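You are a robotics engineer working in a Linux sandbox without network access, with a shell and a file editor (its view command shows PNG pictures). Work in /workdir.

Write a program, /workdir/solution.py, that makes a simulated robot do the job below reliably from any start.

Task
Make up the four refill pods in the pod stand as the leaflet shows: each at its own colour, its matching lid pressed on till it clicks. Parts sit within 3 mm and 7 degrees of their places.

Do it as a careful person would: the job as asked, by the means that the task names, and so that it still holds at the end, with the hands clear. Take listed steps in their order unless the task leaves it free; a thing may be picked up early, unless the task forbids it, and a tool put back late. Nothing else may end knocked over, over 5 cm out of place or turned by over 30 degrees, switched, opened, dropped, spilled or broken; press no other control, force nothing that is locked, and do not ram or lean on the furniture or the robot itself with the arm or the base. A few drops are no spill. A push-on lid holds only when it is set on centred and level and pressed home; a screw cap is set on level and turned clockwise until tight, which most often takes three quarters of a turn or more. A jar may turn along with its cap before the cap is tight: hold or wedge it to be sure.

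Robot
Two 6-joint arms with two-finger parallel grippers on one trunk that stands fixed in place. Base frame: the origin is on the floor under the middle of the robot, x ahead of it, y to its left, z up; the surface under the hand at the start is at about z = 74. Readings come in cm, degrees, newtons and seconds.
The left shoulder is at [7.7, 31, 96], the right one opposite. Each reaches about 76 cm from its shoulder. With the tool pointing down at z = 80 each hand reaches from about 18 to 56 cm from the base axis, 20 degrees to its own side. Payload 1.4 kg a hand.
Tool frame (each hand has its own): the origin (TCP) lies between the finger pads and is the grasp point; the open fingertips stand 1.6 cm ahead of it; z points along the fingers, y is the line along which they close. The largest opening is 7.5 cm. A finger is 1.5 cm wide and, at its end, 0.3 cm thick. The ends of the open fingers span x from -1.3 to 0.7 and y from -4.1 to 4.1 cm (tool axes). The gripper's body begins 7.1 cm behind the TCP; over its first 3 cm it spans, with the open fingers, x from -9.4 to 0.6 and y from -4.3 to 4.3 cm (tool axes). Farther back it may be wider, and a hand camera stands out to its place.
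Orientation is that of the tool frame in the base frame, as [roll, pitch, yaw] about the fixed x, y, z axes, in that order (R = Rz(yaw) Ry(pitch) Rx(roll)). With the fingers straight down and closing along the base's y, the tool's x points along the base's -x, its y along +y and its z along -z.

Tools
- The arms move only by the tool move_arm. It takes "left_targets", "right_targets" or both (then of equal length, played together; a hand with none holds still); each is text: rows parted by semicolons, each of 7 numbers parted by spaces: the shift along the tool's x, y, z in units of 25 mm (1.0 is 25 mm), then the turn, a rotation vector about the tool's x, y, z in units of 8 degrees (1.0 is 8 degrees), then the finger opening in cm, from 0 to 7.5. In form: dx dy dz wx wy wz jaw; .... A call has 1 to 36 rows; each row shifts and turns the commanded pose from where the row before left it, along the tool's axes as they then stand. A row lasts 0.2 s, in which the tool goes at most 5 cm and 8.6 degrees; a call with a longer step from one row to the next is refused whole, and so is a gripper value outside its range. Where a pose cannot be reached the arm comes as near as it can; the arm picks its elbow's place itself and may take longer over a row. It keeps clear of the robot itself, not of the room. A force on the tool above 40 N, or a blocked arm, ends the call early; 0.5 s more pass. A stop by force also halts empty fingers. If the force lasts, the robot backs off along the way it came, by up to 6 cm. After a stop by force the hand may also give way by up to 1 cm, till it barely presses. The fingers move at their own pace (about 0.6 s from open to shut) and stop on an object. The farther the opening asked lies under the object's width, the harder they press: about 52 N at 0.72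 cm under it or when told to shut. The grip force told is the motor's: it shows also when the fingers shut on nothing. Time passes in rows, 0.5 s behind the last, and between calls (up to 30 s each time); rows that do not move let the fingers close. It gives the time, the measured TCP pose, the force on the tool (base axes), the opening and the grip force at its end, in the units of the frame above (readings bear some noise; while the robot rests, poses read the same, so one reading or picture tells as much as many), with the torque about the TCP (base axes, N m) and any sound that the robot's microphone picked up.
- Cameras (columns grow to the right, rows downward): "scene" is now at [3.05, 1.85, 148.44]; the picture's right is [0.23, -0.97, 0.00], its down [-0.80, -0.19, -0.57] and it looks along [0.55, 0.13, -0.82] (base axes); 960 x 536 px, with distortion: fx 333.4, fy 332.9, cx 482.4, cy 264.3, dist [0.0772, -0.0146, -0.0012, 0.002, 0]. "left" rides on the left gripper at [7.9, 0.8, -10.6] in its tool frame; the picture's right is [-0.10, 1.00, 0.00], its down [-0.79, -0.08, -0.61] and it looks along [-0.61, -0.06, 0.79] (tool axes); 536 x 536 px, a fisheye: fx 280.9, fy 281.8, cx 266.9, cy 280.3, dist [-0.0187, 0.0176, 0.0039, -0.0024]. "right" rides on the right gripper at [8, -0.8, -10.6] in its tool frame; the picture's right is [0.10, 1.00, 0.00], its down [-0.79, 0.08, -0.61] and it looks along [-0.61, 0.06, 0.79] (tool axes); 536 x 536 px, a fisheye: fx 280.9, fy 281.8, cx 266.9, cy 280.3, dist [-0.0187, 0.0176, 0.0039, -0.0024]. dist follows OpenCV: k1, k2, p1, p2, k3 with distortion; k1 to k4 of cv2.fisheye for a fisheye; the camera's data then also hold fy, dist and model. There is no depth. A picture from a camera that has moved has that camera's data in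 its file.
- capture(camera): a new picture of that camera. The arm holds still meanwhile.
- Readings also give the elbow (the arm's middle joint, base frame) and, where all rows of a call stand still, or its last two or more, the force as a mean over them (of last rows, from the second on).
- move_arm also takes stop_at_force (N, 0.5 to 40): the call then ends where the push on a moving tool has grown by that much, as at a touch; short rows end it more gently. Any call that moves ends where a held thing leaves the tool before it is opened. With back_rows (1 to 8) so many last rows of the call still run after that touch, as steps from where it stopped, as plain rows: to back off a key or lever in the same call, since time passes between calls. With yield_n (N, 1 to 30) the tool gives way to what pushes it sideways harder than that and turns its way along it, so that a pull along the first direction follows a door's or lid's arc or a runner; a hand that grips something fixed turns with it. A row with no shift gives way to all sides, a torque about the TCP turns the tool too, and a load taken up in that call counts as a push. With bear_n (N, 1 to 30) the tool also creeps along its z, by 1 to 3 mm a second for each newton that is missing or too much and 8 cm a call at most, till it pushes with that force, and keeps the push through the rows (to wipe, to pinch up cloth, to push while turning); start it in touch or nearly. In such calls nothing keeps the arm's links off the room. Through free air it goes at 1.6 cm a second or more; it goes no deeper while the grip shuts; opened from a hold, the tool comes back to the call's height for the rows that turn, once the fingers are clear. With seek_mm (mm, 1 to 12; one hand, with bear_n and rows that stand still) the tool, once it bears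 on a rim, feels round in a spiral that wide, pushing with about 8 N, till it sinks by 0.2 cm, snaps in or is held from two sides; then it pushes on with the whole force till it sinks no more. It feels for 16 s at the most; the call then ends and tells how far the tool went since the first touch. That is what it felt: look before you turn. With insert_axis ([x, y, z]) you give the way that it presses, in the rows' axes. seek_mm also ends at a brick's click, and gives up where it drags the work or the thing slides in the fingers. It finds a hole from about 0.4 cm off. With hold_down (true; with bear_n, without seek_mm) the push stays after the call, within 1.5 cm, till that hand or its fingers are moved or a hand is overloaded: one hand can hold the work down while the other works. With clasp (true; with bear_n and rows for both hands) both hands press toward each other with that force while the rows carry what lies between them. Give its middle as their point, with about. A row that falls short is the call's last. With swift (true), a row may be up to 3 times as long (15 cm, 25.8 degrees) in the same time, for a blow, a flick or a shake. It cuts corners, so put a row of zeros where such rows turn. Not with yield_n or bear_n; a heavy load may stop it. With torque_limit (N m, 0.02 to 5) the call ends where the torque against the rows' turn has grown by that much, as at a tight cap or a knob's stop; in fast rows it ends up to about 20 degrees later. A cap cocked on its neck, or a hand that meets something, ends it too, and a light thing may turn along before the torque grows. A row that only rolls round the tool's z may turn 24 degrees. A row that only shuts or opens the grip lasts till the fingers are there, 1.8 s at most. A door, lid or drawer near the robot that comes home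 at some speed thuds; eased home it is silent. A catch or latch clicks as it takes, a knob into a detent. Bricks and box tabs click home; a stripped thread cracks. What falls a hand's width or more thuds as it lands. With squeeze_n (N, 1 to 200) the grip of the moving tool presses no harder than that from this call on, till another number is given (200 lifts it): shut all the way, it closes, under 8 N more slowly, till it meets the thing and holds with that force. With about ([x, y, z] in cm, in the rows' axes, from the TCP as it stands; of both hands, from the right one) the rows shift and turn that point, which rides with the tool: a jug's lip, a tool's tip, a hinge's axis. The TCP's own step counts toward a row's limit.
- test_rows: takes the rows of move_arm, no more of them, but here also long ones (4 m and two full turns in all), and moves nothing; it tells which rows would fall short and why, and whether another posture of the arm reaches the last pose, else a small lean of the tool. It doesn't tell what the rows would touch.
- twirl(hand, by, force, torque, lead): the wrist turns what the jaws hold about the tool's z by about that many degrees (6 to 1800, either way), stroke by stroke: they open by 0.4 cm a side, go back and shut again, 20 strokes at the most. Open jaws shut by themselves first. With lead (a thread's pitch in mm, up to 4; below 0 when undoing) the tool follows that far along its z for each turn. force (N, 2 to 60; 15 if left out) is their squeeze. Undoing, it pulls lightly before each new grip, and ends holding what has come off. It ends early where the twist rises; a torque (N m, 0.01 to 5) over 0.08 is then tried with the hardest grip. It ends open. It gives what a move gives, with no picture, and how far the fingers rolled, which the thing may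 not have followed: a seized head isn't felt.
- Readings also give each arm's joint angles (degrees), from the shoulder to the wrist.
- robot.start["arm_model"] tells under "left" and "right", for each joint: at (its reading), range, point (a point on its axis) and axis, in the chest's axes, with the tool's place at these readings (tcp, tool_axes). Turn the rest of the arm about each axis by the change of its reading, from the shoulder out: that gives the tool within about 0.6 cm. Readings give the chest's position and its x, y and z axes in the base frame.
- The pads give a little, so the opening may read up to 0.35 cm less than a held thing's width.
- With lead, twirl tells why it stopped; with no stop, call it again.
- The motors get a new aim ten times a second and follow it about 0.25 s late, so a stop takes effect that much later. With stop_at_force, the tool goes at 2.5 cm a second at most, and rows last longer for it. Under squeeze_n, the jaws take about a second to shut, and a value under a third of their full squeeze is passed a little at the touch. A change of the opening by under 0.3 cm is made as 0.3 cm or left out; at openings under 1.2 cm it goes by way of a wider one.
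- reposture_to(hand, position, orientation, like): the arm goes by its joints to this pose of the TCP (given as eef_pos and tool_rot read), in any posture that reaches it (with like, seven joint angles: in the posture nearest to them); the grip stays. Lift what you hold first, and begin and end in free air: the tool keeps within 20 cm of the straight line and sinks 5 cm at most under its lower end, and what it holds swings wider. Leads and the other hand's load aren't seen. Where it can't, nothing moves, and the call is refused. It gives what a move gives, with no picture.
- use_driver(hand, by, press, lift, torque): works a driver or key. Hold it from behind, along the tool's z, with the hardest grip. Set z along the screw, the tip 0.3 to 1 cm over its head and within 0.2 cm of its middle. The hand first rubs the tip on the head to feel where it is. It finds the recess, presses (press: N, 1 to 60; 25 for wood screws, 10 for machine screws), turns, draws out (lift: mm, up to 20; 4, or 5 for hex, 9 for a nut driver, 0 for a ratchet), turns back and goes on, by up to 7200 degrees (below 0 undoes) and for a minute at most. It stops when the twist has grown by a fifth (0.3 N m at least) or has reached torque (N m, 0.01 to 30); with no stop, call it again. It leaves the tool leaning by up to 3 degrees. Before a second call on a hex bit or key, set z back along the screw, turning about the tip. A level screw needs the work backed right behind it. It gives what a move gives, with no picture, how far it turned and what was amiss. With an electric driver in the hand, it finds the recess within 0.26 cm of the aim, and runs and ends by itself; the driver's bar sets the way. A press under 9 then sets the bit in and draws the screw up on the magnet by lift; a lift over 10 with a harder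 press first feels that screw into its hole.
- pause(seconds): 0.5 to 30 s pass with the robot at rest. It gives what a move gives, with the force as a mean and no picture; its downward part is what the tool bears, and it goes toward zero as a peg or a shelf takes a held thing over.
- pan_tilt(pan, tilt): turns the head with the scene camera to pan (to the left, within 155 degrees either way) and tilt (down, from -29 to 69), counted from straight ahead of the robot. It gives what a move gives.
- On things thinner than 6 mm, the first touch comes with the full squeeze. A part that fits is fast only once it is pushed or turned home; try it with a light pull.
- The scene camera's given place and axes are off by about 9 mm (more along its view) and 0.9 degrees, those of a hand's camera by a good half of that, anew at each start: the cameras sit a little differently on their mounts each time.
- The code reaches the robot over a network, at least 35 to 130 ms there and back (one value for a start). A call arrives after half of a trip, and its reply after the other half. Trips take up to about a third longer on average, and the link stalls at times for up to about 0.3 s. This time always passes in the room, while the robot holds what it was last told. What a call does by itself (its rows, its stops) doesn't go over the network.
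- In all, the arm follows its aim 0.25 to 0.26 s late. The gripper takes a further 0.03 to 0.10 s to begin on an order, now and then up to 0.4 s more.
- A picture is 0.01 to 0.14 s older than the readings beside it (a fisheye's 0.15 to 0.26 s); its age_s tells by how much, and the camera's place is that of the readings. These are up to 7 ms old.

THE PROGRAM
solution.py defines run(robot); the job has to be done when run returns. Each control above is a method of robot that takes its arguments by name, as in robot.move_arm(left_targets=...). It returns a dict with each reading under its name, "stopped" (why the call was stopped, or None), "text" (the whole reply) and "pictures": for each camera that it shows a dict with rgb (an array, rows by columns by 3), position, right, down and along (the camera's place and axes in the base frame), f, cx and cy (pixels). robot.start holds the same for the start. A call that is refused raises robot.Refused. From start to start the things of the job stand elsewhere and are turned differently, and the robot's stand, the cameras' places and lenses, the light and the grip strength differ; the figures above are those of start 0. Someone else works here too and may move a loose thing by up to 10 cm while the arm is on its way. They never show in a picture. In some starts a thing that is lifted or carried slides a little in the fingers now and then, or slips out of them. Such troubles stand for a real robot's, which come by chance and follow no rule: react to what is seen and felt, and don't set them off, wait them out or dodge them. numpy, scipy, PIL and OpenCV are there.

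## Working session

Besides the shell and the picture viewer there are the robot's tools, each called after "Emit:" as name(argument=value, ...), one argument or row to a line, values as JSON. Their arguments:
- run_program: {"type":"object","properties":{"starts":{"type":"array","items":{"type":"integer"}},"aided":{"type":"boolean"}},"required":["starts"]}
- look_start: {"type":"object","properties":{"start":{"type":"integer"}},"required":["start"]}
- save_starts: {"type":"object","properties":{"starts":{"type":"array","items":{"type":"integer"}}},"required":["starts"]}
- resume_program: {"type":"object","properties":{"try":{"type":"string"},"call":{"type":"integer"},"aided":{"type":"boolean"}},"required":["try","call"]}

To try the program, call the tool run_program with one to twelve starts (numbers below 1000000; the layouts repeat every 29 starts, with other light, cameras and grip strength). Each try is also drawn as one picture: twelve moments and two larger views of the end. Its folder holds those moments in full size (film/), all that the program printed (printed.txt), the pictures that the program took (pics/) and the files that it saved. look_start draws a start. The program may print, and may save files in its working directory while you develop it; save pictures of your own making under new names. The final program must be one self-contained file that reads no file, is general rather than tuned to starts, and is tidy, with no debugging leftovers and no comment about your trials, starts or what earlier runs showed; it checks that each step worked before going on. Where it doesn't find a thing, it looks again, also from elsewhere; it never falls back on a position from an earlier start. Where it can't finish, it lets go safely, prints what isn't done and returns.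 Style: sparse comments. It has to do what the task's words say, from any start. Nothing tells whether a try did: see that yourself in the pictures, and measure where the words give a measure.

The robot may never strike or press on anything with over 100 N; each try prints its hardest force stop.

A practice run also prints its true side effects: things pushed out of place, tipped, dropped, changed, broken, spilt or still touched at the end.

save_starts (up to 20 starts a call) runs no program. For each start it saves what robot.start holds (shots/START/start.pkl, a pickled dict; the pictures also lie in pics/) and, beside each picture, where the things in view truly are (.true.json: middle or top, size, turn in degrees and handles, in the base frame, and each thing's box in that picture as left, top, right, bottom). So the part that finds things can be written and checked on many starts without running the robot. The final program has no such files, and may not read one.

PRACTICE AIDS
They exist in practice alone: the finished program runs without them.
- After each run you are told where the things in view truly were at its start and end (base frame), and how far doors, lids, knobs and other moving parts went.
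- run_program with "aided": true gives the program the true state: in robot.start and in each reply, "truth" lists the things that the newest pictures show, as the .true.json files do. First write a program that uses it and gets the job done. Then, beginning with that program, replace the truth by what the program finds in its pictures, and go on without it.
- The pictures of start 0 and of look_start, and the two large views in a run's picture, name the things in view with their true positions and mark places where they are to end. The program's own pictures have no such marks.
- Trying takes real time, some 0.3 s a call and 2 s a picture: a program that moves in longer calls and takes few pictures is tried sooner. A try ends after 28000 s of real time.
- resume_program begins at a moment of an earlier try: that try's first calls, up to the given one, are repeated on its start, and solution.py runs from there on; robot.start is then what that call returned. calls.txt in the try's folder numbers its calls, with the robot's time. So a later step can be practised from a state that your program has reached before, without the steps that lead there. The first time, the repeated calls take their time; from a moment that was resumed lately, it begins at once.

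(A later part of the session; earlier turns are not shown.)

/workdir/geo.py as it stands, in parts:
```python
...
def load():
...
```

```bash
cd /workdir; ls -la; ls src tmp runs; wc -l src/*.py *.py
```

```text
total 76
drwxr-xr-x  8 agent agent 4096 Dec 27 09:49 .
drwxr-xr-x 22 root  root  4096 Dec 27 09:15 ..
-rw-r--r--  1 agent agent 4165 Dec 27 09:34 ba.py
-rw-r--r--  1 agent agent 2328 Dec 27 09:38 ba2.py
-rw-r--r--  1 agent agent 1751 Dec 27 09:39 ba3.py
-rw-r--r--  1 agent agent 3370 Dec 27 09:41 base0.py
-rw-r--r--  1 agent agent 2693 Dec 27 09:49 geo.py
-rw-r--r--  1 agent agent 1970 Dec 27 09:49 geo2.py
-rw-r--r--  1 agent agent 1855 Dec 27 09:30 kin.py
drwxr-xr-x  2 agent agent 4096 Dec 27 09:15 pics
drwxr-xr-x  7 agent agent 4096 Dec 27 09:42 runs
drwxr-xr-x 31 agent agent 4096 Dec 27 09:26 shots
-rw-r--r--  1 agent agent 4384 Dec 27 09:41 solution.py
drwxr-xr-x  2 agent agent 4096 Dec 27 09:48 src
drwxr-xr-x  3 agent agent 4096 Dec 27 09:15 start0
drwxr-xr-x  2 agent agent 4096 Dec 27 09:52 tmp
-rw-r--r--  1 agent agent 1570 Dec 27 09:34 vis0.py
runs:
002_start1
004_start1
005_start1
005_start7
006_start1

src:
a_vision.py

tmp:
a.png
ba2.pkl
col.py
crop.py
det.py
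fing.py
leaf.png
m0.png
m1.png
m2.png
mont.py
ov.py
sheet.py
  424 src/a_vision.py
   69 ba.py
   40 ba2.py
   30 ba3.py
   60 base0.py
   50 geo.py
   31 geo2.py
   39 kin.py
   79 solution.py
   28 vis0.py
  850 total
```

```bash
cd /workdir; cat src/a_vision.py
```

```text
"""Makes up four refill pods in their stand: cups, then baskets, then discs, then lids.

The hand cameras are matched against edge models of the stand, the parts and the fingers.
That gives the place of each part and also calibrates the arms, whose readings are some degrees off.
Lengths are in cm, in the base frame unless a name says otherwise.
"""
import cv2
import numpy as np
from scipy.linalg import block_diag
from scipy.ndimage import map_coordinates
from scipy.spatial.transform import Rotation

UP = np.array([0.0, 0.0, 1.0])
DEG = np.pi / 180
TABLE_Z = 74.0
TRAY_Z = TABLE_Z + 0.4
COLOURS = ('red', 'yellow', 'green', 'blue')
TINT = {'red': (0.82, -0.41, -0.41), 'yellow': (0.41, 0.41, -0.82), 'green': (-0.47, 0.75, -0.47),
        'blue': (-0.71, 0.0, 0.71), None: (0.0, 0.0, 1.0)}
BRIGHT = np.full(3, 0.58)

# Outlines of the round parts as (radius, height) from the foot up.
PROFILE = {
    'cup': [(1.70, 0.0), (2.08, 2.48), (2.51, 2.50), (2.53, 2.80), (2.30, 2.82), (2.17, 3.48)],
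    'basket': [(1.70, 0.0), (1.85, 0.30), (1.85, 3.80)],
    'disc': [(1.55, 0.17), (1.55, 0.19), (0.57, 0.20), (0.57, 1.15)],
    'lid': [(2.51, 0.0), (2.53, 2.15), (2.35, 2.345)],
    'ring': [(2.565, 2.0), (2.565, 3.6)],
}
MOUTH = {'cup': (1.955, 3.5), 'basket': (1.713, 3.785), 'ring': (2.165, 3.61)}
HOLE_X = 7.8 * np.array([-1.5, -0.5, 0.5, 1.5])
PLATE = (15.92, 3.93, 0.5, 1.93)  # half length, half width, heights of the lower and upper edge
LABEL = (2.52, -3.72, -2.79, 2.05)  # half length, from y, to y, height

# Outline of a finger in tool axes, y counted from its pad.
FINGER = np.array([[-4.93, 0.17, -3.5], [-0.77, 0.0, 1.6], [0.58, 0.0, 1.6], [0.58, 0.275, 1.6],
                   [0.66, 0.70, -1.18], [0.77, 1.55, -3.5], [0.9, 2.6, -6.2], [-7.0, 0.2, -6.2]])


def unit(v):
    return v / (np.linalg.norm(v, axis=-1, keepdims=True) + 1e-12)


def turn(rotvec):
    return cv2.Rodrigues(np.array(rotvec, float))[0]


def turn_of(matrix):
    return Rotation.from_matrix(matrix).as_rotvec()


def heading(angle):
    return np.stack([np.cos(angle), np.sin(angle), np.zeros_like(angle)], -1)


def flat_distance(a, b):
    return float(np.hypot(a[0] - b[0], a[1] - b[1]))


def lattice(span, cell, dims=2):
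    steps = np.arange(-round(span / cell), round(span / cell) + 1) * cell
    return np.stack(np.meshgrid(steps, steps, steps if dims == 3 else [0.0], indexing='ij'), -1).reshape(-1, 3)


def hits(profile, eye, points, reach):
    """Whether the rays from eye, out to reach times the way to each point, meet a round body."""
    d = points - eye
    dz = np.where(np.abs(d[:, 2]) < 1e-9, 1e-9, d[:, 2])
    out = np.zeros(len(points), bool)
    for (r0, z0), (r1, z1) in zip(profile, profile[1:]):
        t0, t1 = (z0 - eye[2]) / dz, (z1 - eye[2]) / dz
        lo, hi = np.maximum(np.minimum(t0, t1), 0), np.minimum(np.maximum(t0, t1), reach)
        slope = (r1 - r0) / (z1 - z0)
        r = r0 + slope * (eye[2] - z0)
        a = d[:, 0] ** 2 + d[:, 1] ** 2 - (slope * dz) ** 2
        b = d[:, :2] @ eye[:2] - r * slope * dz
        c = eye[:2] @ eye[:2] - r * r
        for t in (lo, hi, np.clip(-b / np.maximum(a, 1e-9), lo, hi)):
            out |= (lo < hi) & ((a * t + 2 * b) * t + c < 0)
    return out


def edge_rows(points, tangents, outward, channel, tag):
    """Edge samples: point, tangent, outward direction, the colour that falls outward, a tag."""
    n = len(points)
    return np.hstack([points] + [np.broadcast_to(v, (n, 3)) for v in (tangents, outward, channel)]
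                     + [np.full((n, 1), tag)])


def circle_rows(radius, z, channel, tag, angles=None):
    if angles is None:
        count = int(14 + 16 * radius)
        angles = (np.arange(count) + 0.5) * 2 * np.pi / count
    out = heading(angles)
    return edge_rows(out * np.reshape(radius, (-1, 1)) + UP * np.reshape(z, (-1, 1)),
                     np.cross(UP, out), out, channel, tag)


def line_rows(a, b, outward, channel, tag, spacing=0.6):
    a, b = np.array(a, float), np.array(b, float)
    count = max(2, int(np.linalg.norm(b - a) / spacing))
    share = (np.arange(count) + 1) / (count + 1)
    return edge_rows(a + share[:, None] * (b - a), unit(b - a), outward, channel, tag)


def edge_normals(rows, eye):
    normal = unit(np.cross(rows[:, 3:6], rows[:, :3] - eye))
    return normal * np.sign((normal * rows[:, 6:9]).sum(1))[:, None]


def silhouette_rows(profile, eye, channel):
    rows = [circle_rows(r, z, channel, k) for k, (r, z) in enumerate(profile)]
    for k, ((r0, z0), (r1, z1)) in enumerate(zip(profile, profile[1:])):
        share = np.arange(0.15, z1 - z0 - 0.1, 0.25) / (z1 - z0)
        cos = (r0 + (r1 - r0) * (eye[2] - z0) / (z1 - z0)) / (np.hypot(*eye[:2]) + 1e-9)
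        if abs(cos) < 0.95 and len(share):
            for side in (-1, 1):
                angles = np.full(len(share), np.arctan2(eye[1], eye[0]) + side * np.arccos(cos))
                rows.append(circle_rows(r0 + share * (r1 - r0), z0 + share * (z1 - z0), channel, 10 + k, angles))
    rows = np.vstack(rows)
    return rows[~hits(profile, eye, rows[:, :3] + 0.012 * edge_normals(rows, eye), 9.0)]


class Body:
    """Something with a pose whose edges can be looked for; slack is the doubt in that pose."""

    def __init__(self, pos, rot=None):
        self.pos = np.array(pos, float)
        self.rot = np.eye(3) if rot is None else rot
        self.slack = np.array([2.0, 2.0, 0.02, 0.05 * DEG, 0.05 * DEG, 10 * DEG])
        self.pivot = np.zeros(3)
        self.match = 0.0
        self.seen = 0

    def local(self, points):
        return (points - self.pos) @ self.rot

    def world(self, points):
        return np.asarray(points) @ self.rot.T + self.pos

    def shift(self, step):
        centre, rot = self.world(self.pivot), turn(step[3:])
        self.pos = centre + rot @ (self.pos - centre) + step[:3]
        self.rot = rot @ self.rot

    def edges(self, eye):
        rows = self.local_edges(self.local(eye))
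        rows[:, :9] = (rows[:, :9].reshape(-1, 3) @ self.rot.T).reshape(-1, 9)
        rows[:, :3] += self.pos
        return rows


class Part(Body):
    def __init__(self, kind, colour, pos):
        super().__init__(pos)
        self.kind, self.colour = kind, colour
        self.radius, self.height = np.max(PROFILE[kind], 0)
        self.pivot = UP * self.height

    def __str__(self):
        return f'{self.colour} {self.kind}' if self.colour else self.kind

    def local_edges(self, eye):
        rows = []
        if self.kind != 'basket':
            rows.append(silhouette_rows(PROFILE[self.kind], eye, TINT[self.colour]))
        if self.kind in MOUTH and eye[2] > self.height + 1:
            rows.append(circle_rows(*MOUTH[self.kind], -BRIGHT, 20))
        return np.vstack(rows or [np.zeros((0, 13))])

    def hides(self, eye, points):
        return hits(PROFILE[self.kind], self.local(eye), self.local(points), 1.0)


class Stand(Body):
    kind = 'stand'

    def __init__(self, xy, yaw):
        super().__init__([xy[0], xy[1], TABLE_Z], turn(UP * yaw))

    def hole(self, colour):
        return self.world([HOLE_X[COLOURS.index(colour)], 0, PLATE[3]])

    def covers(self, points, margin):
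        return (np.abs(self.local(points)[..., :2]) < np.array(PLATE[:2]) + margin).all(-1)

    def local_edges(self, eye):
        x, y, low, top = PLATE
        corners = np.array([[-x, -y, 0], [x, -y, 0], [x, y, 0], [-x, y, 0]])
        rows = []
        for k in range(4):
            a, b = corners[k], corners[(k + 1) % 4]
            out = np.cross(unit(b - a), UP)
            if (eye - a) @ out < -1:
                rows.append(line_rows(a + top * UP, b + top * UP, out, -BRIGHT, k))
            elif (eye - a) @ out > 1 and k > 0:
                rows.append(line_rows(a + low * UP, b + low * UP, out, -BRIGHT, 4 + k))
        half, y0, y1, z = LABEL
        for colour, x in zip(COLOURS, HOLE_X):
            corners = np.array([[x - half, y0, z], [x + half, y0, z], [x + half, y1, z], [x - half, y1, z]])
            for k in range(4):
                a, b = corners[k], corners[(k + 1) % 4]
                rows.append(line_rows(a, b, np.cross(unit(b - a), UP), TINT[colour], 10 + k, 0.4))
            inner = circle_rows(*MOUTH['ring'], -BRIGHT, 20)
            inner = inner[inner[:, 6:9] @ (eye - [x, 0, 0]) > -0.1 * (eye[2] - 3)]
            ring = np.vstack([inner, circle_rows(*PROFILE['ring'][1], BRIGHT, 21)])
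            ring[:, 0] += x
            rows.append(ring)
        rows = np.vstack(rows)
        for x in HOLE_X:
            rows = rows[~hits(PROFILE['ring'], eye - [x, 0, 0], rows[:, :3] - [x, 0, -0.03], 1.0)]
        return rows

    def hides(self, eye, points):
        eye, points = self.local(eye), self.local(points)
        return np.any([hits(PROFILE['ring'], eye - [x, 0, 0], points - [x, 0, 0], 1.0) for x in HOLE_X], 0)


class Fingers(Body):
    def __init__(self, opening):
        super().__init__(np.zeros(3))
        self.opening = opening
        self.slack = np.r_[[0.5] * 3, [0.4 * DEG] * 3]

    def outline(self, side):
        return (FINGER + [0, self.opening / 2, 0]) * [1, side, 1]

    def local_edges(self, eye):
        rows = []
        for side in (-1, 1):
            v = self.outline(side)
            rows += [line_rows(v[0], v[1], [0, -side, 0], -BRIGHT, 0, 0.5),
                     line_rows(v[2], v[3], UP, -BRIGHT, 1),
                     line_rows(v[3], v[4], [0, side, 0], -BRIGHT, 2, 0.35),
                     line_rows(v[4], v[5], [0, side, 0], -BRIGHT, 3, 0.3)]
        return np.vstack(rows)


class View(Body):
    """A hand camera's picture, colour-balanced so that the table's brightness is 1."""

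    def __init__(self, picture, pos, rot, tcp, cov):
        super().__init__(pos, rot)
        self.pivot, self.cov = self.local(tcp), cov
        self.moved, self.moved_cov = np.zeros(6), cov
        self.focal = np.array([picture['f'], picture['fy']])
        self.centre = np.array([picture['cx'], picture['cy']])
        self.dist = np.r_[np.array(picture['dist'])[::-1], 1.0]
        rgb = picture['rgb'].astype(np.float32)
        self.size = np.array(rgb.shape[1::-1])
        wrist = rgb[-45:-5, int(self.centre[0]) - 25:int(self.centre[0]) + 25].mean((0, 1))
        rgb = cv2.GaussianBlur(rgb * wrist.mean() / wrist, (0, 0), 0.6)
        logs = np.log(cv2.GaussianBlur(rgb, (0, 0), 0.8) + 3)
        red, blue = logs[..., 0] - logs[..., 1], logs[..., 2] - logs[..., 1]
        greenish = (np.abs(red + 0.2) < 0.11) & (np.abs(blue + 0.16) < 0.11)
        self.rgb = rgb / np.median(rgb[greenish].mean(1) if greenish.sum() > 2000 else rgb)
        light = self.rgb.mean(2)
        self.layers = {
            'red': (red > 0.45) & (blue > -0.5),
            'yellow': (blue < -0.6) & (red > -0.05) & (red < 0.6),
            'green': (red < -0.4) & (blue < -0.22),
            'blue': (blue > 0.3) & (red < 0),
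            'table': greenish & (light > 0.4),
            'dark': (light < 0.62) & (red > -0.14) & (red < 0.4) & (np.abs(blue) < 0.3),
            'white': (light > 0.72) & (np.abs(red) < 0.09) & (blue > -0.085),
        }
        self.free = np.zeros(light.shape, np.uint8)
        cv2.circle(self.free, tuple(self.centre.astype(int)), int(1.08 * self.focal[0]), 1, -1)
        self.free[:4] = self.free[-4:] = self.free[:, :4] = self.free[:, -4:] = 0
        self.occluders = []

    def project(self, points):
        x = self.local(points)
        radius = np.hypot(x[..., 0], x[..., 1]) + 1e-12
        angle = np.minimum(np.arctan2(radius, x[..., 2]), 1.4)
        return x[..., :2] * (angle * np.polyval(self.dist, angle ** 2) / radius)[..., None] * self.focal + self.centre

    def mask_gripper(self, tcp, tool, opening):
        mask = np.zeros_like(self.free)
        bar = np.array([[0.9, y, -5.9] for y in (-9, -4, 0, 4, 9)] + [[4, y, -11.5] for y in (9, 4, 0, -4, -9)])
        for outline in (Fingers(opening).outline(-1), Fingers(opening).outline(1), bar):
            dense = np.vstack([np.linspace(a, b, 6) for a, b in zip(outline, np.roll(outline, -1, 0))])
            cv2.fillPoly(mask, [np.round(self.project(dense @ tool.T + tcp)).astype(np.int32)], 1)
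        self.free[cv2.dilate(mask, np.ones((7, 7), np.uint8)) > 0] = 0

    def sample(self, image, uv):
        col, row = np.moveaxis(np.clip(np.round(uv), 0, self.size - 1).astype(int), -1, 0)
        return image[row, col]

    def visible(self, points, skip=None):
        ok = self.sample(self.free, self.project(points)) > 0
        for other in self.occluders:
            if other is not skip and ok.any():
                ok[ok] = ~other.hides(self.pos, points[ok])
        return ok

    def expected_edges(self, body):
        """The body's edges in sight: rows, 3-D normals, pixels, pixel normals, pixels per cm."""
        rows = body.edges(self.pos)
        normal = edge_normals(rows, self.pos)
        margin = normal * np.linalg.norm(rows[:, :3] - self.pos, axis=1, keepdims=True) * 2 / self.focal[0]
        ok = self.visible(rows[:, :3] + margin + 0.03 * UP, body) & self.visible(rows[:, :3] - margin + 0.03 * UP, body)
        rows, normal = rows[ok], normal[ok]
        uv = self.project(rows[:, :3])
        across = unit((self.project(rows[:, :3] + 0.01 * rows[:, 3:6]) - uv)[:, ::-1] * [1, -1])
        scale = ((self.project(rows[:, :3] + 0.01 * normal) - uv) * across).sum(1) * 100
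        return rows, normal, uv, across * np.sign(scale)[:, None], np.abs(scale)

    def measure(self, body, reach):
        """For each edge sample: point, gradient, miss in pixels, whether an edge was found, tag."""
        rows, normal, uv, across, scale = self.expected_edges(body)
        steps = np.arange(-reach - 1, reach + 1.01, 0.5)
        at = uv[:, None] + steps[:, None] * across[:, None]
        level = sum(rows[:, 9 + c, None] * map_coordinates(self.rgb[..., c], [at[..., 1], at[..., 0]], order=1,
                                                           mode='nearest') for c in range(3))
        fall = level[:, :-2] - level[:, 2:]
        a, b, c = fall[:, :-2], fall[:, 1:-1], fall[:, 2:]
        peaks = np.where((b >= a) & (b >= c), b, 0) * np.exp(-0.5 * (steps[2:-2] / reach) ** 2)
        index = np.arange(len(rows)), peaks.argmax(1)
        miss = steps[2:-2][index[1]] + 0.25 * (a - c)[index] / np.minimum((a - 2 * b + c)[index], -1e-6)
        return rows[:, :3], normal * scale[:, None], miss, peaks[index] > 0.03, rows[:, 12]

    def fit(self, bodies, reaches=(4, 2.5, 1.5, 1.5), camera=True):
        """Moves the bodies, and the camera, until the model's edges lie on the picture's."""
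        everything = [self] + list(bodies)
        prior = block_diag(np.linalg.inv(self.cov) if camera else 1e12 * np.eye(6),
                           *[np.diag(body.slack ** -2.0) for body in bodies])
        total = np.zeros(len(prior))
        total[:6] = self.moved * camera
        for reach in reaches:
            blocks, misses = [], []
            for k, body in enumerate(bodies, 1):
                points, gradient, miss, found, _ = self.measure(body, reach)
                body.seen = len(points)
                body.match = np.mean(found & (np.abs(miss) < 0.9)) if len(points) else 0.0
                points, gradient = points[found], gradient[found]
                block = np.zeros((len(points), len(prior)))
                for slot, sign in ((0, -1), (k, 1)):
                    lever = points - everything[slot].world(everything[slot].pivot)
                    block[:, 6 * slot:6 * slot + 6] = sign * np.hstack([gradient, np.cross(lever, gradient)])
                blocks.append(block)
                misses.append(miss[found])
            jac, miss = np.vstack(blocks), np.concatenate(misses)
            step = np.zeros(len(prior))
            for width in (reach, 0.5 * reach, 0.3 * reach, 0.3 * reach):
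                weighted = jac.T * (0.4 * reach) ** -2 / (1 + ((jac @ step - miss) / width) ** 2)
                info = weighted @ jac + prior
                step = np.linalg.solve(info, weighted @ miss - prior @ total)
            total += step
            for body, part in zip(everything, step.reshape(-1, 6)):
                body.shift(part)
        if camera:
            self.moved, self.moved_cov = total[:6], np.linalg.inv(info)[:6, :6]

    def slide(self, body, offsets):
        """Shifts the body by that offset which puts its edges on the strongest matching ones."""
        rows, _, _, across, _ = self.expected_edges(body)
        if not len(rows):
            return
        rows, across = rows[::1 + len(rows) // 160], across[::1 + len(rows) // 160]
        smooth = cv2.GaussianBlur(self.rgb, (0, 0), 1.2)
        uv = self.project(rows[:, :3] + offsets[:, None])
        fall = ((self.sample(smooth, uv - 1.5 * across) - self.sample(smooth, uv + 1.5 * across)) * rows[:, 9:12]).sum(2)
        body.pos = body.pos + offsets[(np.tanh(fall / 0.12) * self.sample(self.free, uv)).sum(1).argmax()]

    def top_view(self, centre, z, span, cell):
        """A level grid at height z, its pixels, and which of them the picture shows."""
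        points = lattice(span, cell) + [centre[0], centre[1], z]
        points = points.reshape(2 * round(span / cell) + 1, -1, 3)
        uv = self.project(points)
        known = self.sample(self.free, uv) * (np.linalg.norm(points - self.pos, axis=2) < 48)
        return points, uv, known.astype(np.float32)

    def find_parts(self, kind, colour, centre, span, stand=None):
        """The upright parts of a kind within span of a place, the best match first."""
        layer, height, radius = {'cup': (colour, 2.6, 2.0), 'lid': (colour, 1.4, 2.2),
                                 'basket': ('dark', 3.8, 1.5), 'disc': ('white', 0.3, 1.4)}[kind]
        cell = 0.2
        points, uv, known = self.top_view(centre, TRAY_Z + height, span + 3, cell)
        field = self.sample(self.layers[layer], uv) * known
        distance = np.linalg.norm(lattice(3.6, cell), axis=1).reshape(37, 37)

        def mean(kernel):
            kernel = (kernel / kernel.sum()).astype(np.float32)
            return cv2.filter2D(field, -1, kernel) / np.maximum(cv2.filter2D(known, -1, kernel), 0.6)

        score = mean(distance < radius) - 0.7 * mean(np.abs(distance - radius - 1.0) < 0.4)
        score[np.linalg.norm(points[..., :2] - centre[:2], axis=2) > span] = 0
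        if stand is not None:
            score[stand.covers(points, 0.5)] = 0
        found = []
        for _ in range(10):
            peak = points[np.unravel_index(score.argmax(), score.shape)]
            if score.max() < 0.3:
                break
            score[np.linalg.norm(points - peak, axis=2) < radius + 1.2] = 0
            part = self.match_part(kind, colour, peak)
            if part is not None and all(flat_distance(part.pos, other.pos) > 2 for other in found):
                found.append(part)
        return sorted(found, key=lambda part: -part.match)

    def match_part(self, kind, colour, near):
        part = Part(kind, colour, [near[0], near[1], TRAY_Z - 0.05])
        part.slack = np.array([1.0, 1.0, 0.3, 1e-4, 1e-4, 1e-4])
        self.slide(part, lattice(1.2 if colour else 0.6, 0.1))
        self.fit([part], (2.5, 1.5, 1.5), camera=False)
        return part if part.seen > 18 and part.match > 0.1 and abs(part.pos[2] - TABLE_Z - 0.2) < 1.2 else None

    def find_stand(self, centre, span):
        """Where the stand may be, by its dark plate: a place and a direction, give or take half a turn."""
        cell = 0.5
        points, uv, known = self.top_view(centre, TABLE_Z + 1.5, span + 18, cell)
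        field = (self.sample(self.layers['dark'], uv) * 1.0 - self.sample(self.layers['table'], uv)) * known
        window = lattice(18, cell).reshape(73, 73, 3)
        best = (-np.inf,)
        for yaw in np.arange(0, 180, 4) * DEG:
            beyond = (np.abs(window @ turn(UP * yaw))[..., :2] - PLATE[:2]).max(2)
            inside, around = beyond < -0.3, np.abs(beyond - 1.6) < 0.8
            score = cv2.filter2D(field, -1, inside / inside.sum() - 0.7 * around / around.sum(),
                                 borderType=cv2.BORDER_CONSTANT)[36:-36, 36:-36]
            index = np.unravel_index(score.argmax(), score.shape)
            if score[index] > best[0]:
                best = score[index], points[36:-36, 36:-36][index], yaw
        return best[1:]
```

```bash
cd /workdir; cat base0.py; echo ------; cat geo.py; echo ------; cat tmp/det.py
```

```text
import numpy as np, time, json, pickle
from scipy.spatial.transform import Rotation as Rot
def R_of(rpy): return Rot.from_euler('xyz',rpy,degrees=True).as_matrix()
def tool(yaw,tilt): return Rot.from_euler('ZY',[yaw,180-tilt],degrees=True).as_matrix()
class Arm:
    def __init__(s,start,h):
        m=start['arm_model'][h]; k=[0,1,3,4,5,6]
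        s.at=np.array(m['at'])[k]; s.rng=np.array(m['range'])[k]; s.pt=np.array(m['point'])[k]+start['chest position']; s.ax=np.array(m['axis'])[k]
        s.tcp=np.array(m['tcp'])+start['chest position']; s.R=np.array(m['tool_axes']).T
    def fk(s,q):
        R=np.eye(3);t=np.zeros(3);P=[];A=[]
        for i in range(6):
            P.append(R@s.pt[i]+t);A.append(R@s.ax[i])
            Ri=Rot.from_rotvec(s.ax[i]*np.radians(q[i]-s.at[i])).as_matrix()
            t=t+R@(s.pt[i]-Ri@s.pt[i]);R=R@Ri
        return R@s.tcp+t,R@s.R,np.array(P),np.array(A)
    def ik(s,p,R,q=None):
        q=s.at.copy() if q is None else np.array(q,float)
        for it in range(60):
            p0,R0,P,A=s.fk(q)
            e=np.r_[p-p0,20*Rot.from_matrix(R@R0.T).as_rotvec()]
            if np.linalg.norm(e)<1e-2:break
            J=np.vstack([np.cross(A,p0-P).T,20*A.T])
            dq=np.degrees(np.linalg.solve(J.T@J+0.5*np.eye(6),J.T@e))
            dq*=min(1,20/np.abs(dq).max())
            q=np.clip(q+dq,s.rng[:,0],s.rng[:,1])
        return q,np.linalg.norm(e)
def rows_between(p,R,p1,R1,jaw,step=3.0,astep=7.0):
    rv=Rot.from_matrix(R.T@R1).as_rotvec()
    n=int(max(1,np.ceil(np.linalg.norm(p1-p)/step),np.ceil(np.degrees(np.linalg.norm(rv))/astep)))
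    out=[];Rc=R.copy()
    for i in range(n):
        d=Rc.T@((p1-p)/n)/2.5; w=np.degrees(rv/n)/8
        out.append(' '.join(f'{v:.5f}' for v in [*d,*w,jaw])); Rc=Rc@Rot.from_rotvec(rv/n).as_matrix()
    return out
class X:
    def __init__(s,robot):
        s.robot=robot; st=robot.start; s.log=[]; s.last=st
        s.cmd={h:(np.array(st[h+'_eef_pos']),R_of(st[h+'_tool_rot'])) for h in('left','right')}
        s.arm={h:Arm(st,h) for h in s.cmd} if 'arm_model' in st else None
    def az(s,h,p): return np.degrees(np.arctan2(p[1]-(30 if h=='left' else -30),p[0]-6))
    def go(s,h,p,R,jaw=7.5,step=3.0,hold=0,**k):
        p=np.array(p,float)
        r=s.robot.move_arm(**{h+'_targets':';'.join(rows_between(*s.cmd[h],p,R,jaw,step)+[f'0 0 0 0 0 0 {jaw}']*hold)},**k)
        s.cmd[h]=(p,R); s.last=r
        e=Rot.from_matrix(R_of(r[h+'_tool_rot'])@R.T).as_rotvec(degrees=True)
        d=np.array(r[h+'_eef_pos'])-p
        log(h,p.round(1),'->',np.round(d,2),e.round(1),r[h+'_wrist_force'],r[h+'_grip_width'],r['time'],r['stopped'])
        extra=[l for l in r['text'].split('\n') if not l.startswith(('left_','right_','time','chest','head','left joints','right joints'))]
        if extra: log('   ',extra)
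        if r['stopped'] or np.linalg.norm(d)>2: s.cmd[h]=(np.array(r[h+'_eef_pos']),R_of(r[h+'_tool_rot']))
        return r
    def snap(s,h,tag=''):
        r=s.robot.capture(camera=h); pic=r['pictures'][h]
        s.log.append(dict(cam=h,tag=tag,pic=pic,read={k:v for k,v in s.last.items() if k not in('pictures','text','truth')},truth=r.get('truth')))
        return pic
    def save(s):
        pickle.dump(dict(start={k:v for k,v in s.robot.start.items()},log=s.log),open('log.pkl','wb'))
def log(*a):
    with open('debug.txt','a') as f: print(*a,file=f)
------
import sys,pickle,copy,numpy as np
sys.path.insert(0,'src')
import a_vision as V
from a_vision import *
from vis0 import Cam,draw,big
from ba import pose
from base0 import R_of
np.set_printoptions(suppress=True,precision=3,linewidth=150)
G,X=pickle.load(open('tmp/ba2.pkl','rb'))
def cupcol(T):
    return
def mount(st,h):
    c=Cam(st['pictures'][h]); Rt=R_of(st[h+'_tool_rot']); p=Rt.T@(c.p-st[h+'_eef_pos']); R=Rt.T@c.R
    v=View(st['pictures'][h],p,R,np.zeros(3),np.eye(6)); f=Fingers(7.5); g=np.arange(-1.4,1.41,.12)
    v.slide(f,np.stack(np.meshgrid(g,g,g),-1).reshape(-1,3)); v.fit([f],(4,3,2,1.5,1.5),camera=False)
    return f.local(p),f.rot.T@R,f.match
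def bodies(T):
    out=[];k={'pod cup':0,'pod lid':0}
    for t in T:
        n=t['name']
        if n=='pod stand': out.append(Stand(t['centre'],t['yaw']*DEG)); continue
        col=None
        if n in k: col=COLOURS[k[n]]; k[n]+=1
        out.append(Part({'pod cup':'cup','pod lid':'lid','coffee basket':'basket','spreader disc':'disc'}[n],col,[*t['centre'][:2],t['foot_top_z'][0]]))
    return out
def load():
    out=[];logs={}
    for d,i,x in X+[('runs/005_start1',i,np.array([.1,-.1,.35,0,-1.3,.5])) for i in(30,31,32,33,35,36,38)]+[('runs/006_start1',i,np.array(x)) for i,x in((4,[-.6,.8,.8,.3,-2.9,2.2]),(5,[-.6,.8,.8,.3,-2.9,2.2]),(6,[-.6,.8,.8,.3,-2.9,2.2]),(7,[-.3,.1,.9,-1,-3,2.2]),(8,[.1,0,.4,0,-1.5,.4]),(9,[.1,0,.4,0,-1.5,.4]))]:
        if d not in logs:
            L=pickle.load(open(d+'/log.pkl','rb')); logs[d]=L; L['m']={h:mount(L['start'],h) for h in('left','right')}
        L=logs[d]; e=L['log'][i]; c=Cam(e['pic']); pose(c,(c.p.copy(),c.R.copy()),x); mp,mR,_=L['m'][e['cam']]
        Rt=c.R@mR.T; tcp=c.p-Rt@mp
        v=View(e['pic'],c.p,c.R,tcp,np.diag([1,1,1,.05,.05,.05])**2); v.mask_gripper(tcp,Rt,e['read'][e['cam']+'_grip_width']); v.raw=e['pic']['rgb']; v.name=(d,i)
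        B=bodies(L['start']['truth']); v.occluders=B
        v.B=[b for b in B if np.linalg.norm(b.pos-v.pos)<(34 if b.kind=='stand' else 27)]
        for b in v.B: b.slack=np.array([.04,.04,.002,1e-4,1e-4,.3*DEG])
        if v.B: out.append(v)
    return out
def show(v,B,sc=3,reach=2):
    im=big(v.raw,sc); im[cv2.resize(v.free,None,fx=sc,fy=sc,interpolation=0)==0]//=2
    for b in B:
        P,g,m,f,t=v.measure(b,reach); uv=v.project(P); ok=f&(np.abs(m)<.9)
        draw(im,uv[ok],sc,(0,255,255)); draw(im,uv[~ok],sc,(255,0,255))
    return im
if __name__=='__main__':
    Vs=load(); ims=[]
    for v in Vs:
        if v.name in [('runs/005_start1',k) for k in(6,14,20,32)]:
            v.fit(v.B); ims.append(show(v,v.B,2)[120:620,140:940])
    cv2.imwrite('tmp/a.png',np.vstack([np.hstack(ims[i:i+2]) for i in(0,2)]))
------
import sys; sys.path.insert(0,'.')
from geo import *
import time,json
from collections import defaultdict
S=defaultdict(list); t0=time.time()
for v in load():
    v.fit(v.B); B=v.occluders; v.occluders=[]
    c=v.pos+v.rot[:,2]*12
    for kind,cols in(('cup',COLOURS),('lid',COLOURS),('basket',[None]),('disc',[None])):
        for col in cols:
            F=v.find_parts(kind,col,c,25,B[0])
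            for p in F:
                tr=[b for b in B if b.kind==kind and b.colour==col and flat_distance(b.pos,p.pos)<1]
                d=np.linalg.norm(p.pos-v.pos)
                if kind=='lid' and col=='blue' and p.pos[1]<0: continue
                S[kind,bool(tr),d<22].append((p.match,*(p.pos-tr[0].pos if tr else [0,0,0])))
            v.occluders=[]
            for b in B:
                if b.kind==kind and b.colour==col and np.linalg.norm(b.pos-v.pos)<30 and v.visible(b.world(circle_rows(b.radius,b.height/2,UP,0)[:,:3])).mean()>.95:
                    S[kind,'recall',True].append((any(flat_distance(b.pos,p.pos)<1 for p in F),0,0,0))
print(time.time()-t0)
for k,a in sorted(S.items(),key=str):
    a=np.array(a,float); print(k,len(a),np.percentile(a[:,0],[0,10,50,90,100]) if k[1]!='recall' else a[:,0].mean(),a[:,1:].mean(0) if k[1] is True else '',a[:,1:].std(0) if k[1] is True else '')
```

View /workdir/start0/pics/000_scene.png

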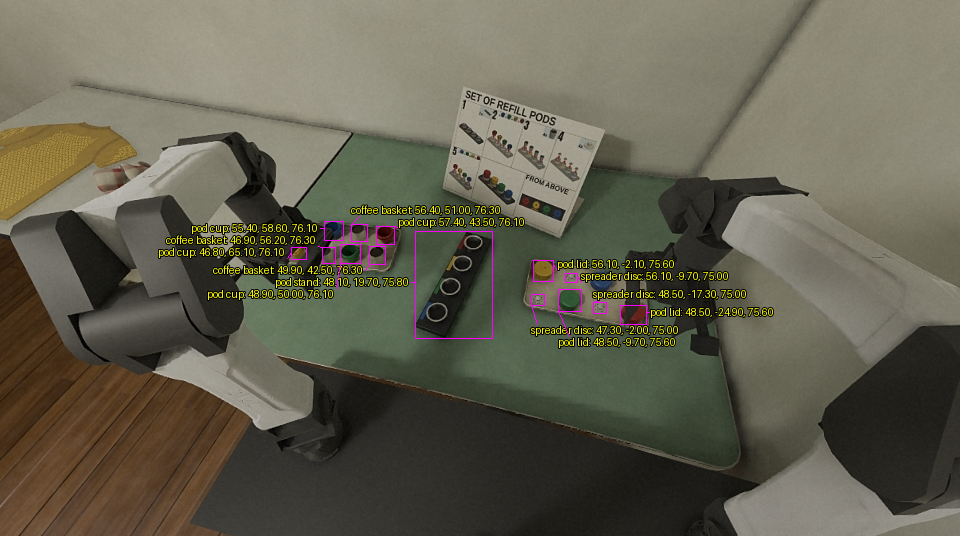

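```bash
cd /workdir; cat solution.py | tail -22; cat tmp/sheet.py tmp/crop.py; cat vis0.py; ls runs/006_start1 runs/006_start1/pics; python3 geo.py; python3 -c "
import json
T=json.load(open('shots/0/pics/000_scene.true.json'))
print(json.dumps(T)[:1500])
"
```

```text
        pickle.dump(dict(start={k:v for k,v in s.robot.start.items()},log=s.log),open('log.pkl','wb'))
def log(*a):
    with open('debug.txt','a') as f: print(*a,file=f)
def run(robot):
    x=X(robot)
    x.go('right',[30,-16,96],tool(45,20)); x.go('right',[32,-13,96],tool(75,50),hold=1)
    x.go('left',[33,20,95],tool(0,0),3); x.go('left',[36,1,93],tool(0,0),0,hold=2); x.snap('right'); x.snap('scene')
    x.go('left',[36,1,93],tool(0,0),4,hold=2); x.snap('right')
    x.go('left',[33,3,93],tool(-70,0),4,hold=2); x.snap('right')
    x.go('left',[33,25,95],tool(0,10))
    x.go('left',[40,47,88],tool(25,30))
    x.go('left',[42,50,83],tool(25,45),hold=1);x.snap('left')
    x.go('left',[49,52,83],tool(25,45),hold=1);x.snap('left')
    x.go('left',[49,47,83],tool(25,45),hold=1);x.snap('left')
    x.go('left',[40,47,90],tool(25,30))
    x.go('left',[44,20,90],tool(-14,30))
    x.go('left',[45,21,83],tool(-14,45),hold=1);x.snap('left')
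    x.go('left',[44,20,90],tool(-14,30))
    x.go('right',[35,-13,92],tool(25,30))
    x.go('right',[41,-6,82],tool(25,45),hold=1);x.snap('right')
    x.go('right',[46,-3,82],tool(25,45),hold=1);x.snap('right'); x.snap('scene')
    x.save()
import sys,cv2,numpy as np
# usage: sheet.py out cols scale files...
out,cols,sc=sys.argv[1],int(sys.argv[2]),float(sys.argv[3])
ims=[]
for f in sys.argv[4:]:
    im=cv2.imread(f); im=cv2.resize(im,None,fx=sc,fy=sc,interpolation=cv2.INTER_CUBIC if sc>1 else cv2.INTER_AREA)
    cv2.putText(im,f.split('/')[-1][:-4],(5,20),0,0.6,(0,255,255),2); ims.append(im)
h=max(i.shape[0] for i in ims); w=max(i.shape[1] for i in ims)
ims=[cv2.copyMakeBorder(i,0,h-i.shape[0],0,w-i.shape[1],cv2.BORDER_CONSTANT) for i in ims]
while len(ims)%cols: ims.append(np.zeros_like(ims[0]))
cv2.imwrite(out,np.vstack([np.hstack(ims[i:i+cols]) for i in range(0,len(ims),cols)]))
import sys,cv2,numpy as np
# usage: crop.py out cols scale half file:x:y ...
out,cols,sc,h=sys.argv[1],int(sys.argv[2]),float(sys.argv[3]),int(sys.argv[4])
ims=[]
for a in sys.argv[5:]:
    f,x,y=a.split(':'); x=int(x);y=int(y)
    im=cv2.copyMakeBorder(cv2.imread(f),h,h,h,h,cv2.BORDER_CONSTANT)[y:y+2*h,x:x+2*h]
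    im=cv2.resize(im,None,fx=sc,fy=sc,interpolation=cv2.INTER_CUBIC)
    cv2.putText(im,f.split('/')[-1][:-4],(5,15),0,0.5,(0,255,255),1); ims.append(im)
while len(ims)%cols: ims.append(np.zeros_like(ims[0]))
cv2.imwrite(out,np.vstack([np.hstack(ims[i:i+cols]) for i in range(0,len(ims),cols)]))
import numpy as np, cv2, pickle
from scipy.spatial.transform import Rotation as Rot
from scipy.ndimage import map_coordinates
class Cam:
    def __init__(s,pic):
        s.p=np.array(pic['position'],float); R=np.array([pic['right'],pic['down'],pic['along']],float).T
        s.R=Rot.from_matrix(R).as_matrix()
        s.f=np.array([pic['f'],pic.get('fy',pic['f'])]); s.c=np.array([pic['cx'],pic['cy']]); s.k=np.array(pic['dist']); s.fish=pic['model']=='fisheye'
        s.rgb=pic['rgb']
    def projc(s,X):
        k=s.k
        if s.fish:
            r=np.hypot(X[...,0],X[...,1])+1e-12; t=np.arctan2(r,X[...,2]); t2=t*t
            d=t*(1+t2*(k[0]+t2*(k[1]+t2*(k[2]+t2*k[3]))))
            return X[...,:2]*(d/r)[...,None]*s.f+s.c
        x=X[...,0]/X[...,2];y=X[...,1]/X[...,2];r2=x*x+y*y;g=1+r2*(k[0]+r2*(k[1]+r2*k[4]))
        return np.stack([x*g+2*k[2]*x*y+k[3]*(r2+2*x*x),y*g+k[2]*(r2+2*y*y)+2*k[3]*x*y],-1)*s.f+s.c
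    def proj(s,P): return s.projc((np.asarray(P)-s.p)@s.R)
def circle(c,r,z,n=48):
    a=np.arange(n)*2*np.pi/n
    return np.stack([c[0]+r*np.cos(a),c[1]+r*np.sin(a),np.full(n,z)],-1)
def holes(t,sp=7.6):
    u=np.array([np.cos(np.radians(t['yaw'])),np.sin(np.radians(t['yaw']))])
    return [np.array(t['centre'][:2])+u*sp*k for k in(-1.5,-.5,.5,1.5)]
def draw(im,uv,sc,col=(0,255,255)):
    for u in uv.reshape(-1,2):
        if np.all(np.abs(u)<3000): cv2.circle(im,tuple(np.round(((u+.5)*sc-.5)*16).astype(int)),12,col,-1,cv2.LINE_AA,4)
def big(rgb,sc): return cv2.resize(rgb[...,::-1].copy(),None,fx=sc,fy=sc,interpolation=cv2.INTER_CUBIC)
runs/006_start1:
calls.txt
debug.txt
film
film.png
log.pkl
pics
printed.txt
solution.py

runs/006_start1/pics:
000_left.json
000_left.png
000_right.json
000_right.png
000_scene.json
000_scene.png
006_right.json
006_right.png
007_scene.json
007_scene.png
009_right.json
009_right.png
011_right.json
011_right.png
016_left.json
016_left.png
019_left.json
019_left.png
021_left.json
021_left.png
026_left.json
026_left.png
031_right.json
031_right.png
033_right.json
033_right.png
034_scene.json
034_scene.png
{"time_s": 0.0, "things": [{"name": "pod stand", "centre": [48.1, 19.7, 75.8], "size": [32.0, 8.0, 3.6], "yaw": 172.0, "tilt": 0, "foot_top_z": [74.0, 77.6], "box": [415, 231, 492, 338]}, {"name": "pod cup", "centre": [57.4, 43.5, 76.1], "size": [5.1, 5.1, 3.5], "yaw": 8.0, "tilt": 0, "foot_top_z": [74.4, 77.9], "box": [376, 226, 394, 244]}, {"name": "coffee basket", "centre": [46.9, 56.2, 76.3], "size": [3.7, 3.7, 3.8], "yaw": 162.0, "tilt": 0, "foot_top_z": [74.4, 78.2], "box": [322, 247, 335, 263]}, {"name": "spreader disc", "centre": [47.3, -2.0, 75.0], "size": [3.1, 3.1, 1.2], "yaw": -21.0, "tilt": 0, "foot_top_z": [74.4, 75.6], "box":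 [531, 294, 544, 305]}, {"name": "pod cup", "centre": [46.8, 65.1, 76.1], "size": [5.1, 5.1, 3.5], "yaw": 8.0, "tilt": 0, "foot_top_z": [74.4, 77.9], "box": [291, 247, 306, 259]}, {"name": "coffee basket", "centre": [49.9, 42.5, 76.3], "size": [3.7, 3.7, 3.8], "yaw": 8.0, "tilt": 0, "foot_top_z": [74.4, 78.2], "box": [369, 246, 385, 264]}, {"name": "spreader disc", "centre": [48.5, -17.3, 75.0], "size": [3.1, 3.1, 1.2], "yaw": 0.0, "tilt": 0, "foot_top_z": [74.4, 75.6], "box": [593, 302, 606, 313]}, {"name": "pod cup", "centre": [48.9, 50.0, 76.1], "size": [5.1, 5.1, 3.5], "yaw": 8.0, "tilt": 0, "foot_top_z": [74.4, 77.9], "box": [340, 244, 360, 263]}, {"name": "coffee basket", "centre": [54.4, 66.1, 76.3], "size": [3.7, 3.7, 3.8], "yaw": 8.0, "tilt": 0, "foot_top_z": [74.4, 78.2]}, {"name": "spreader disc", "centre": [56.1, -9.7, 75.0], "s
```

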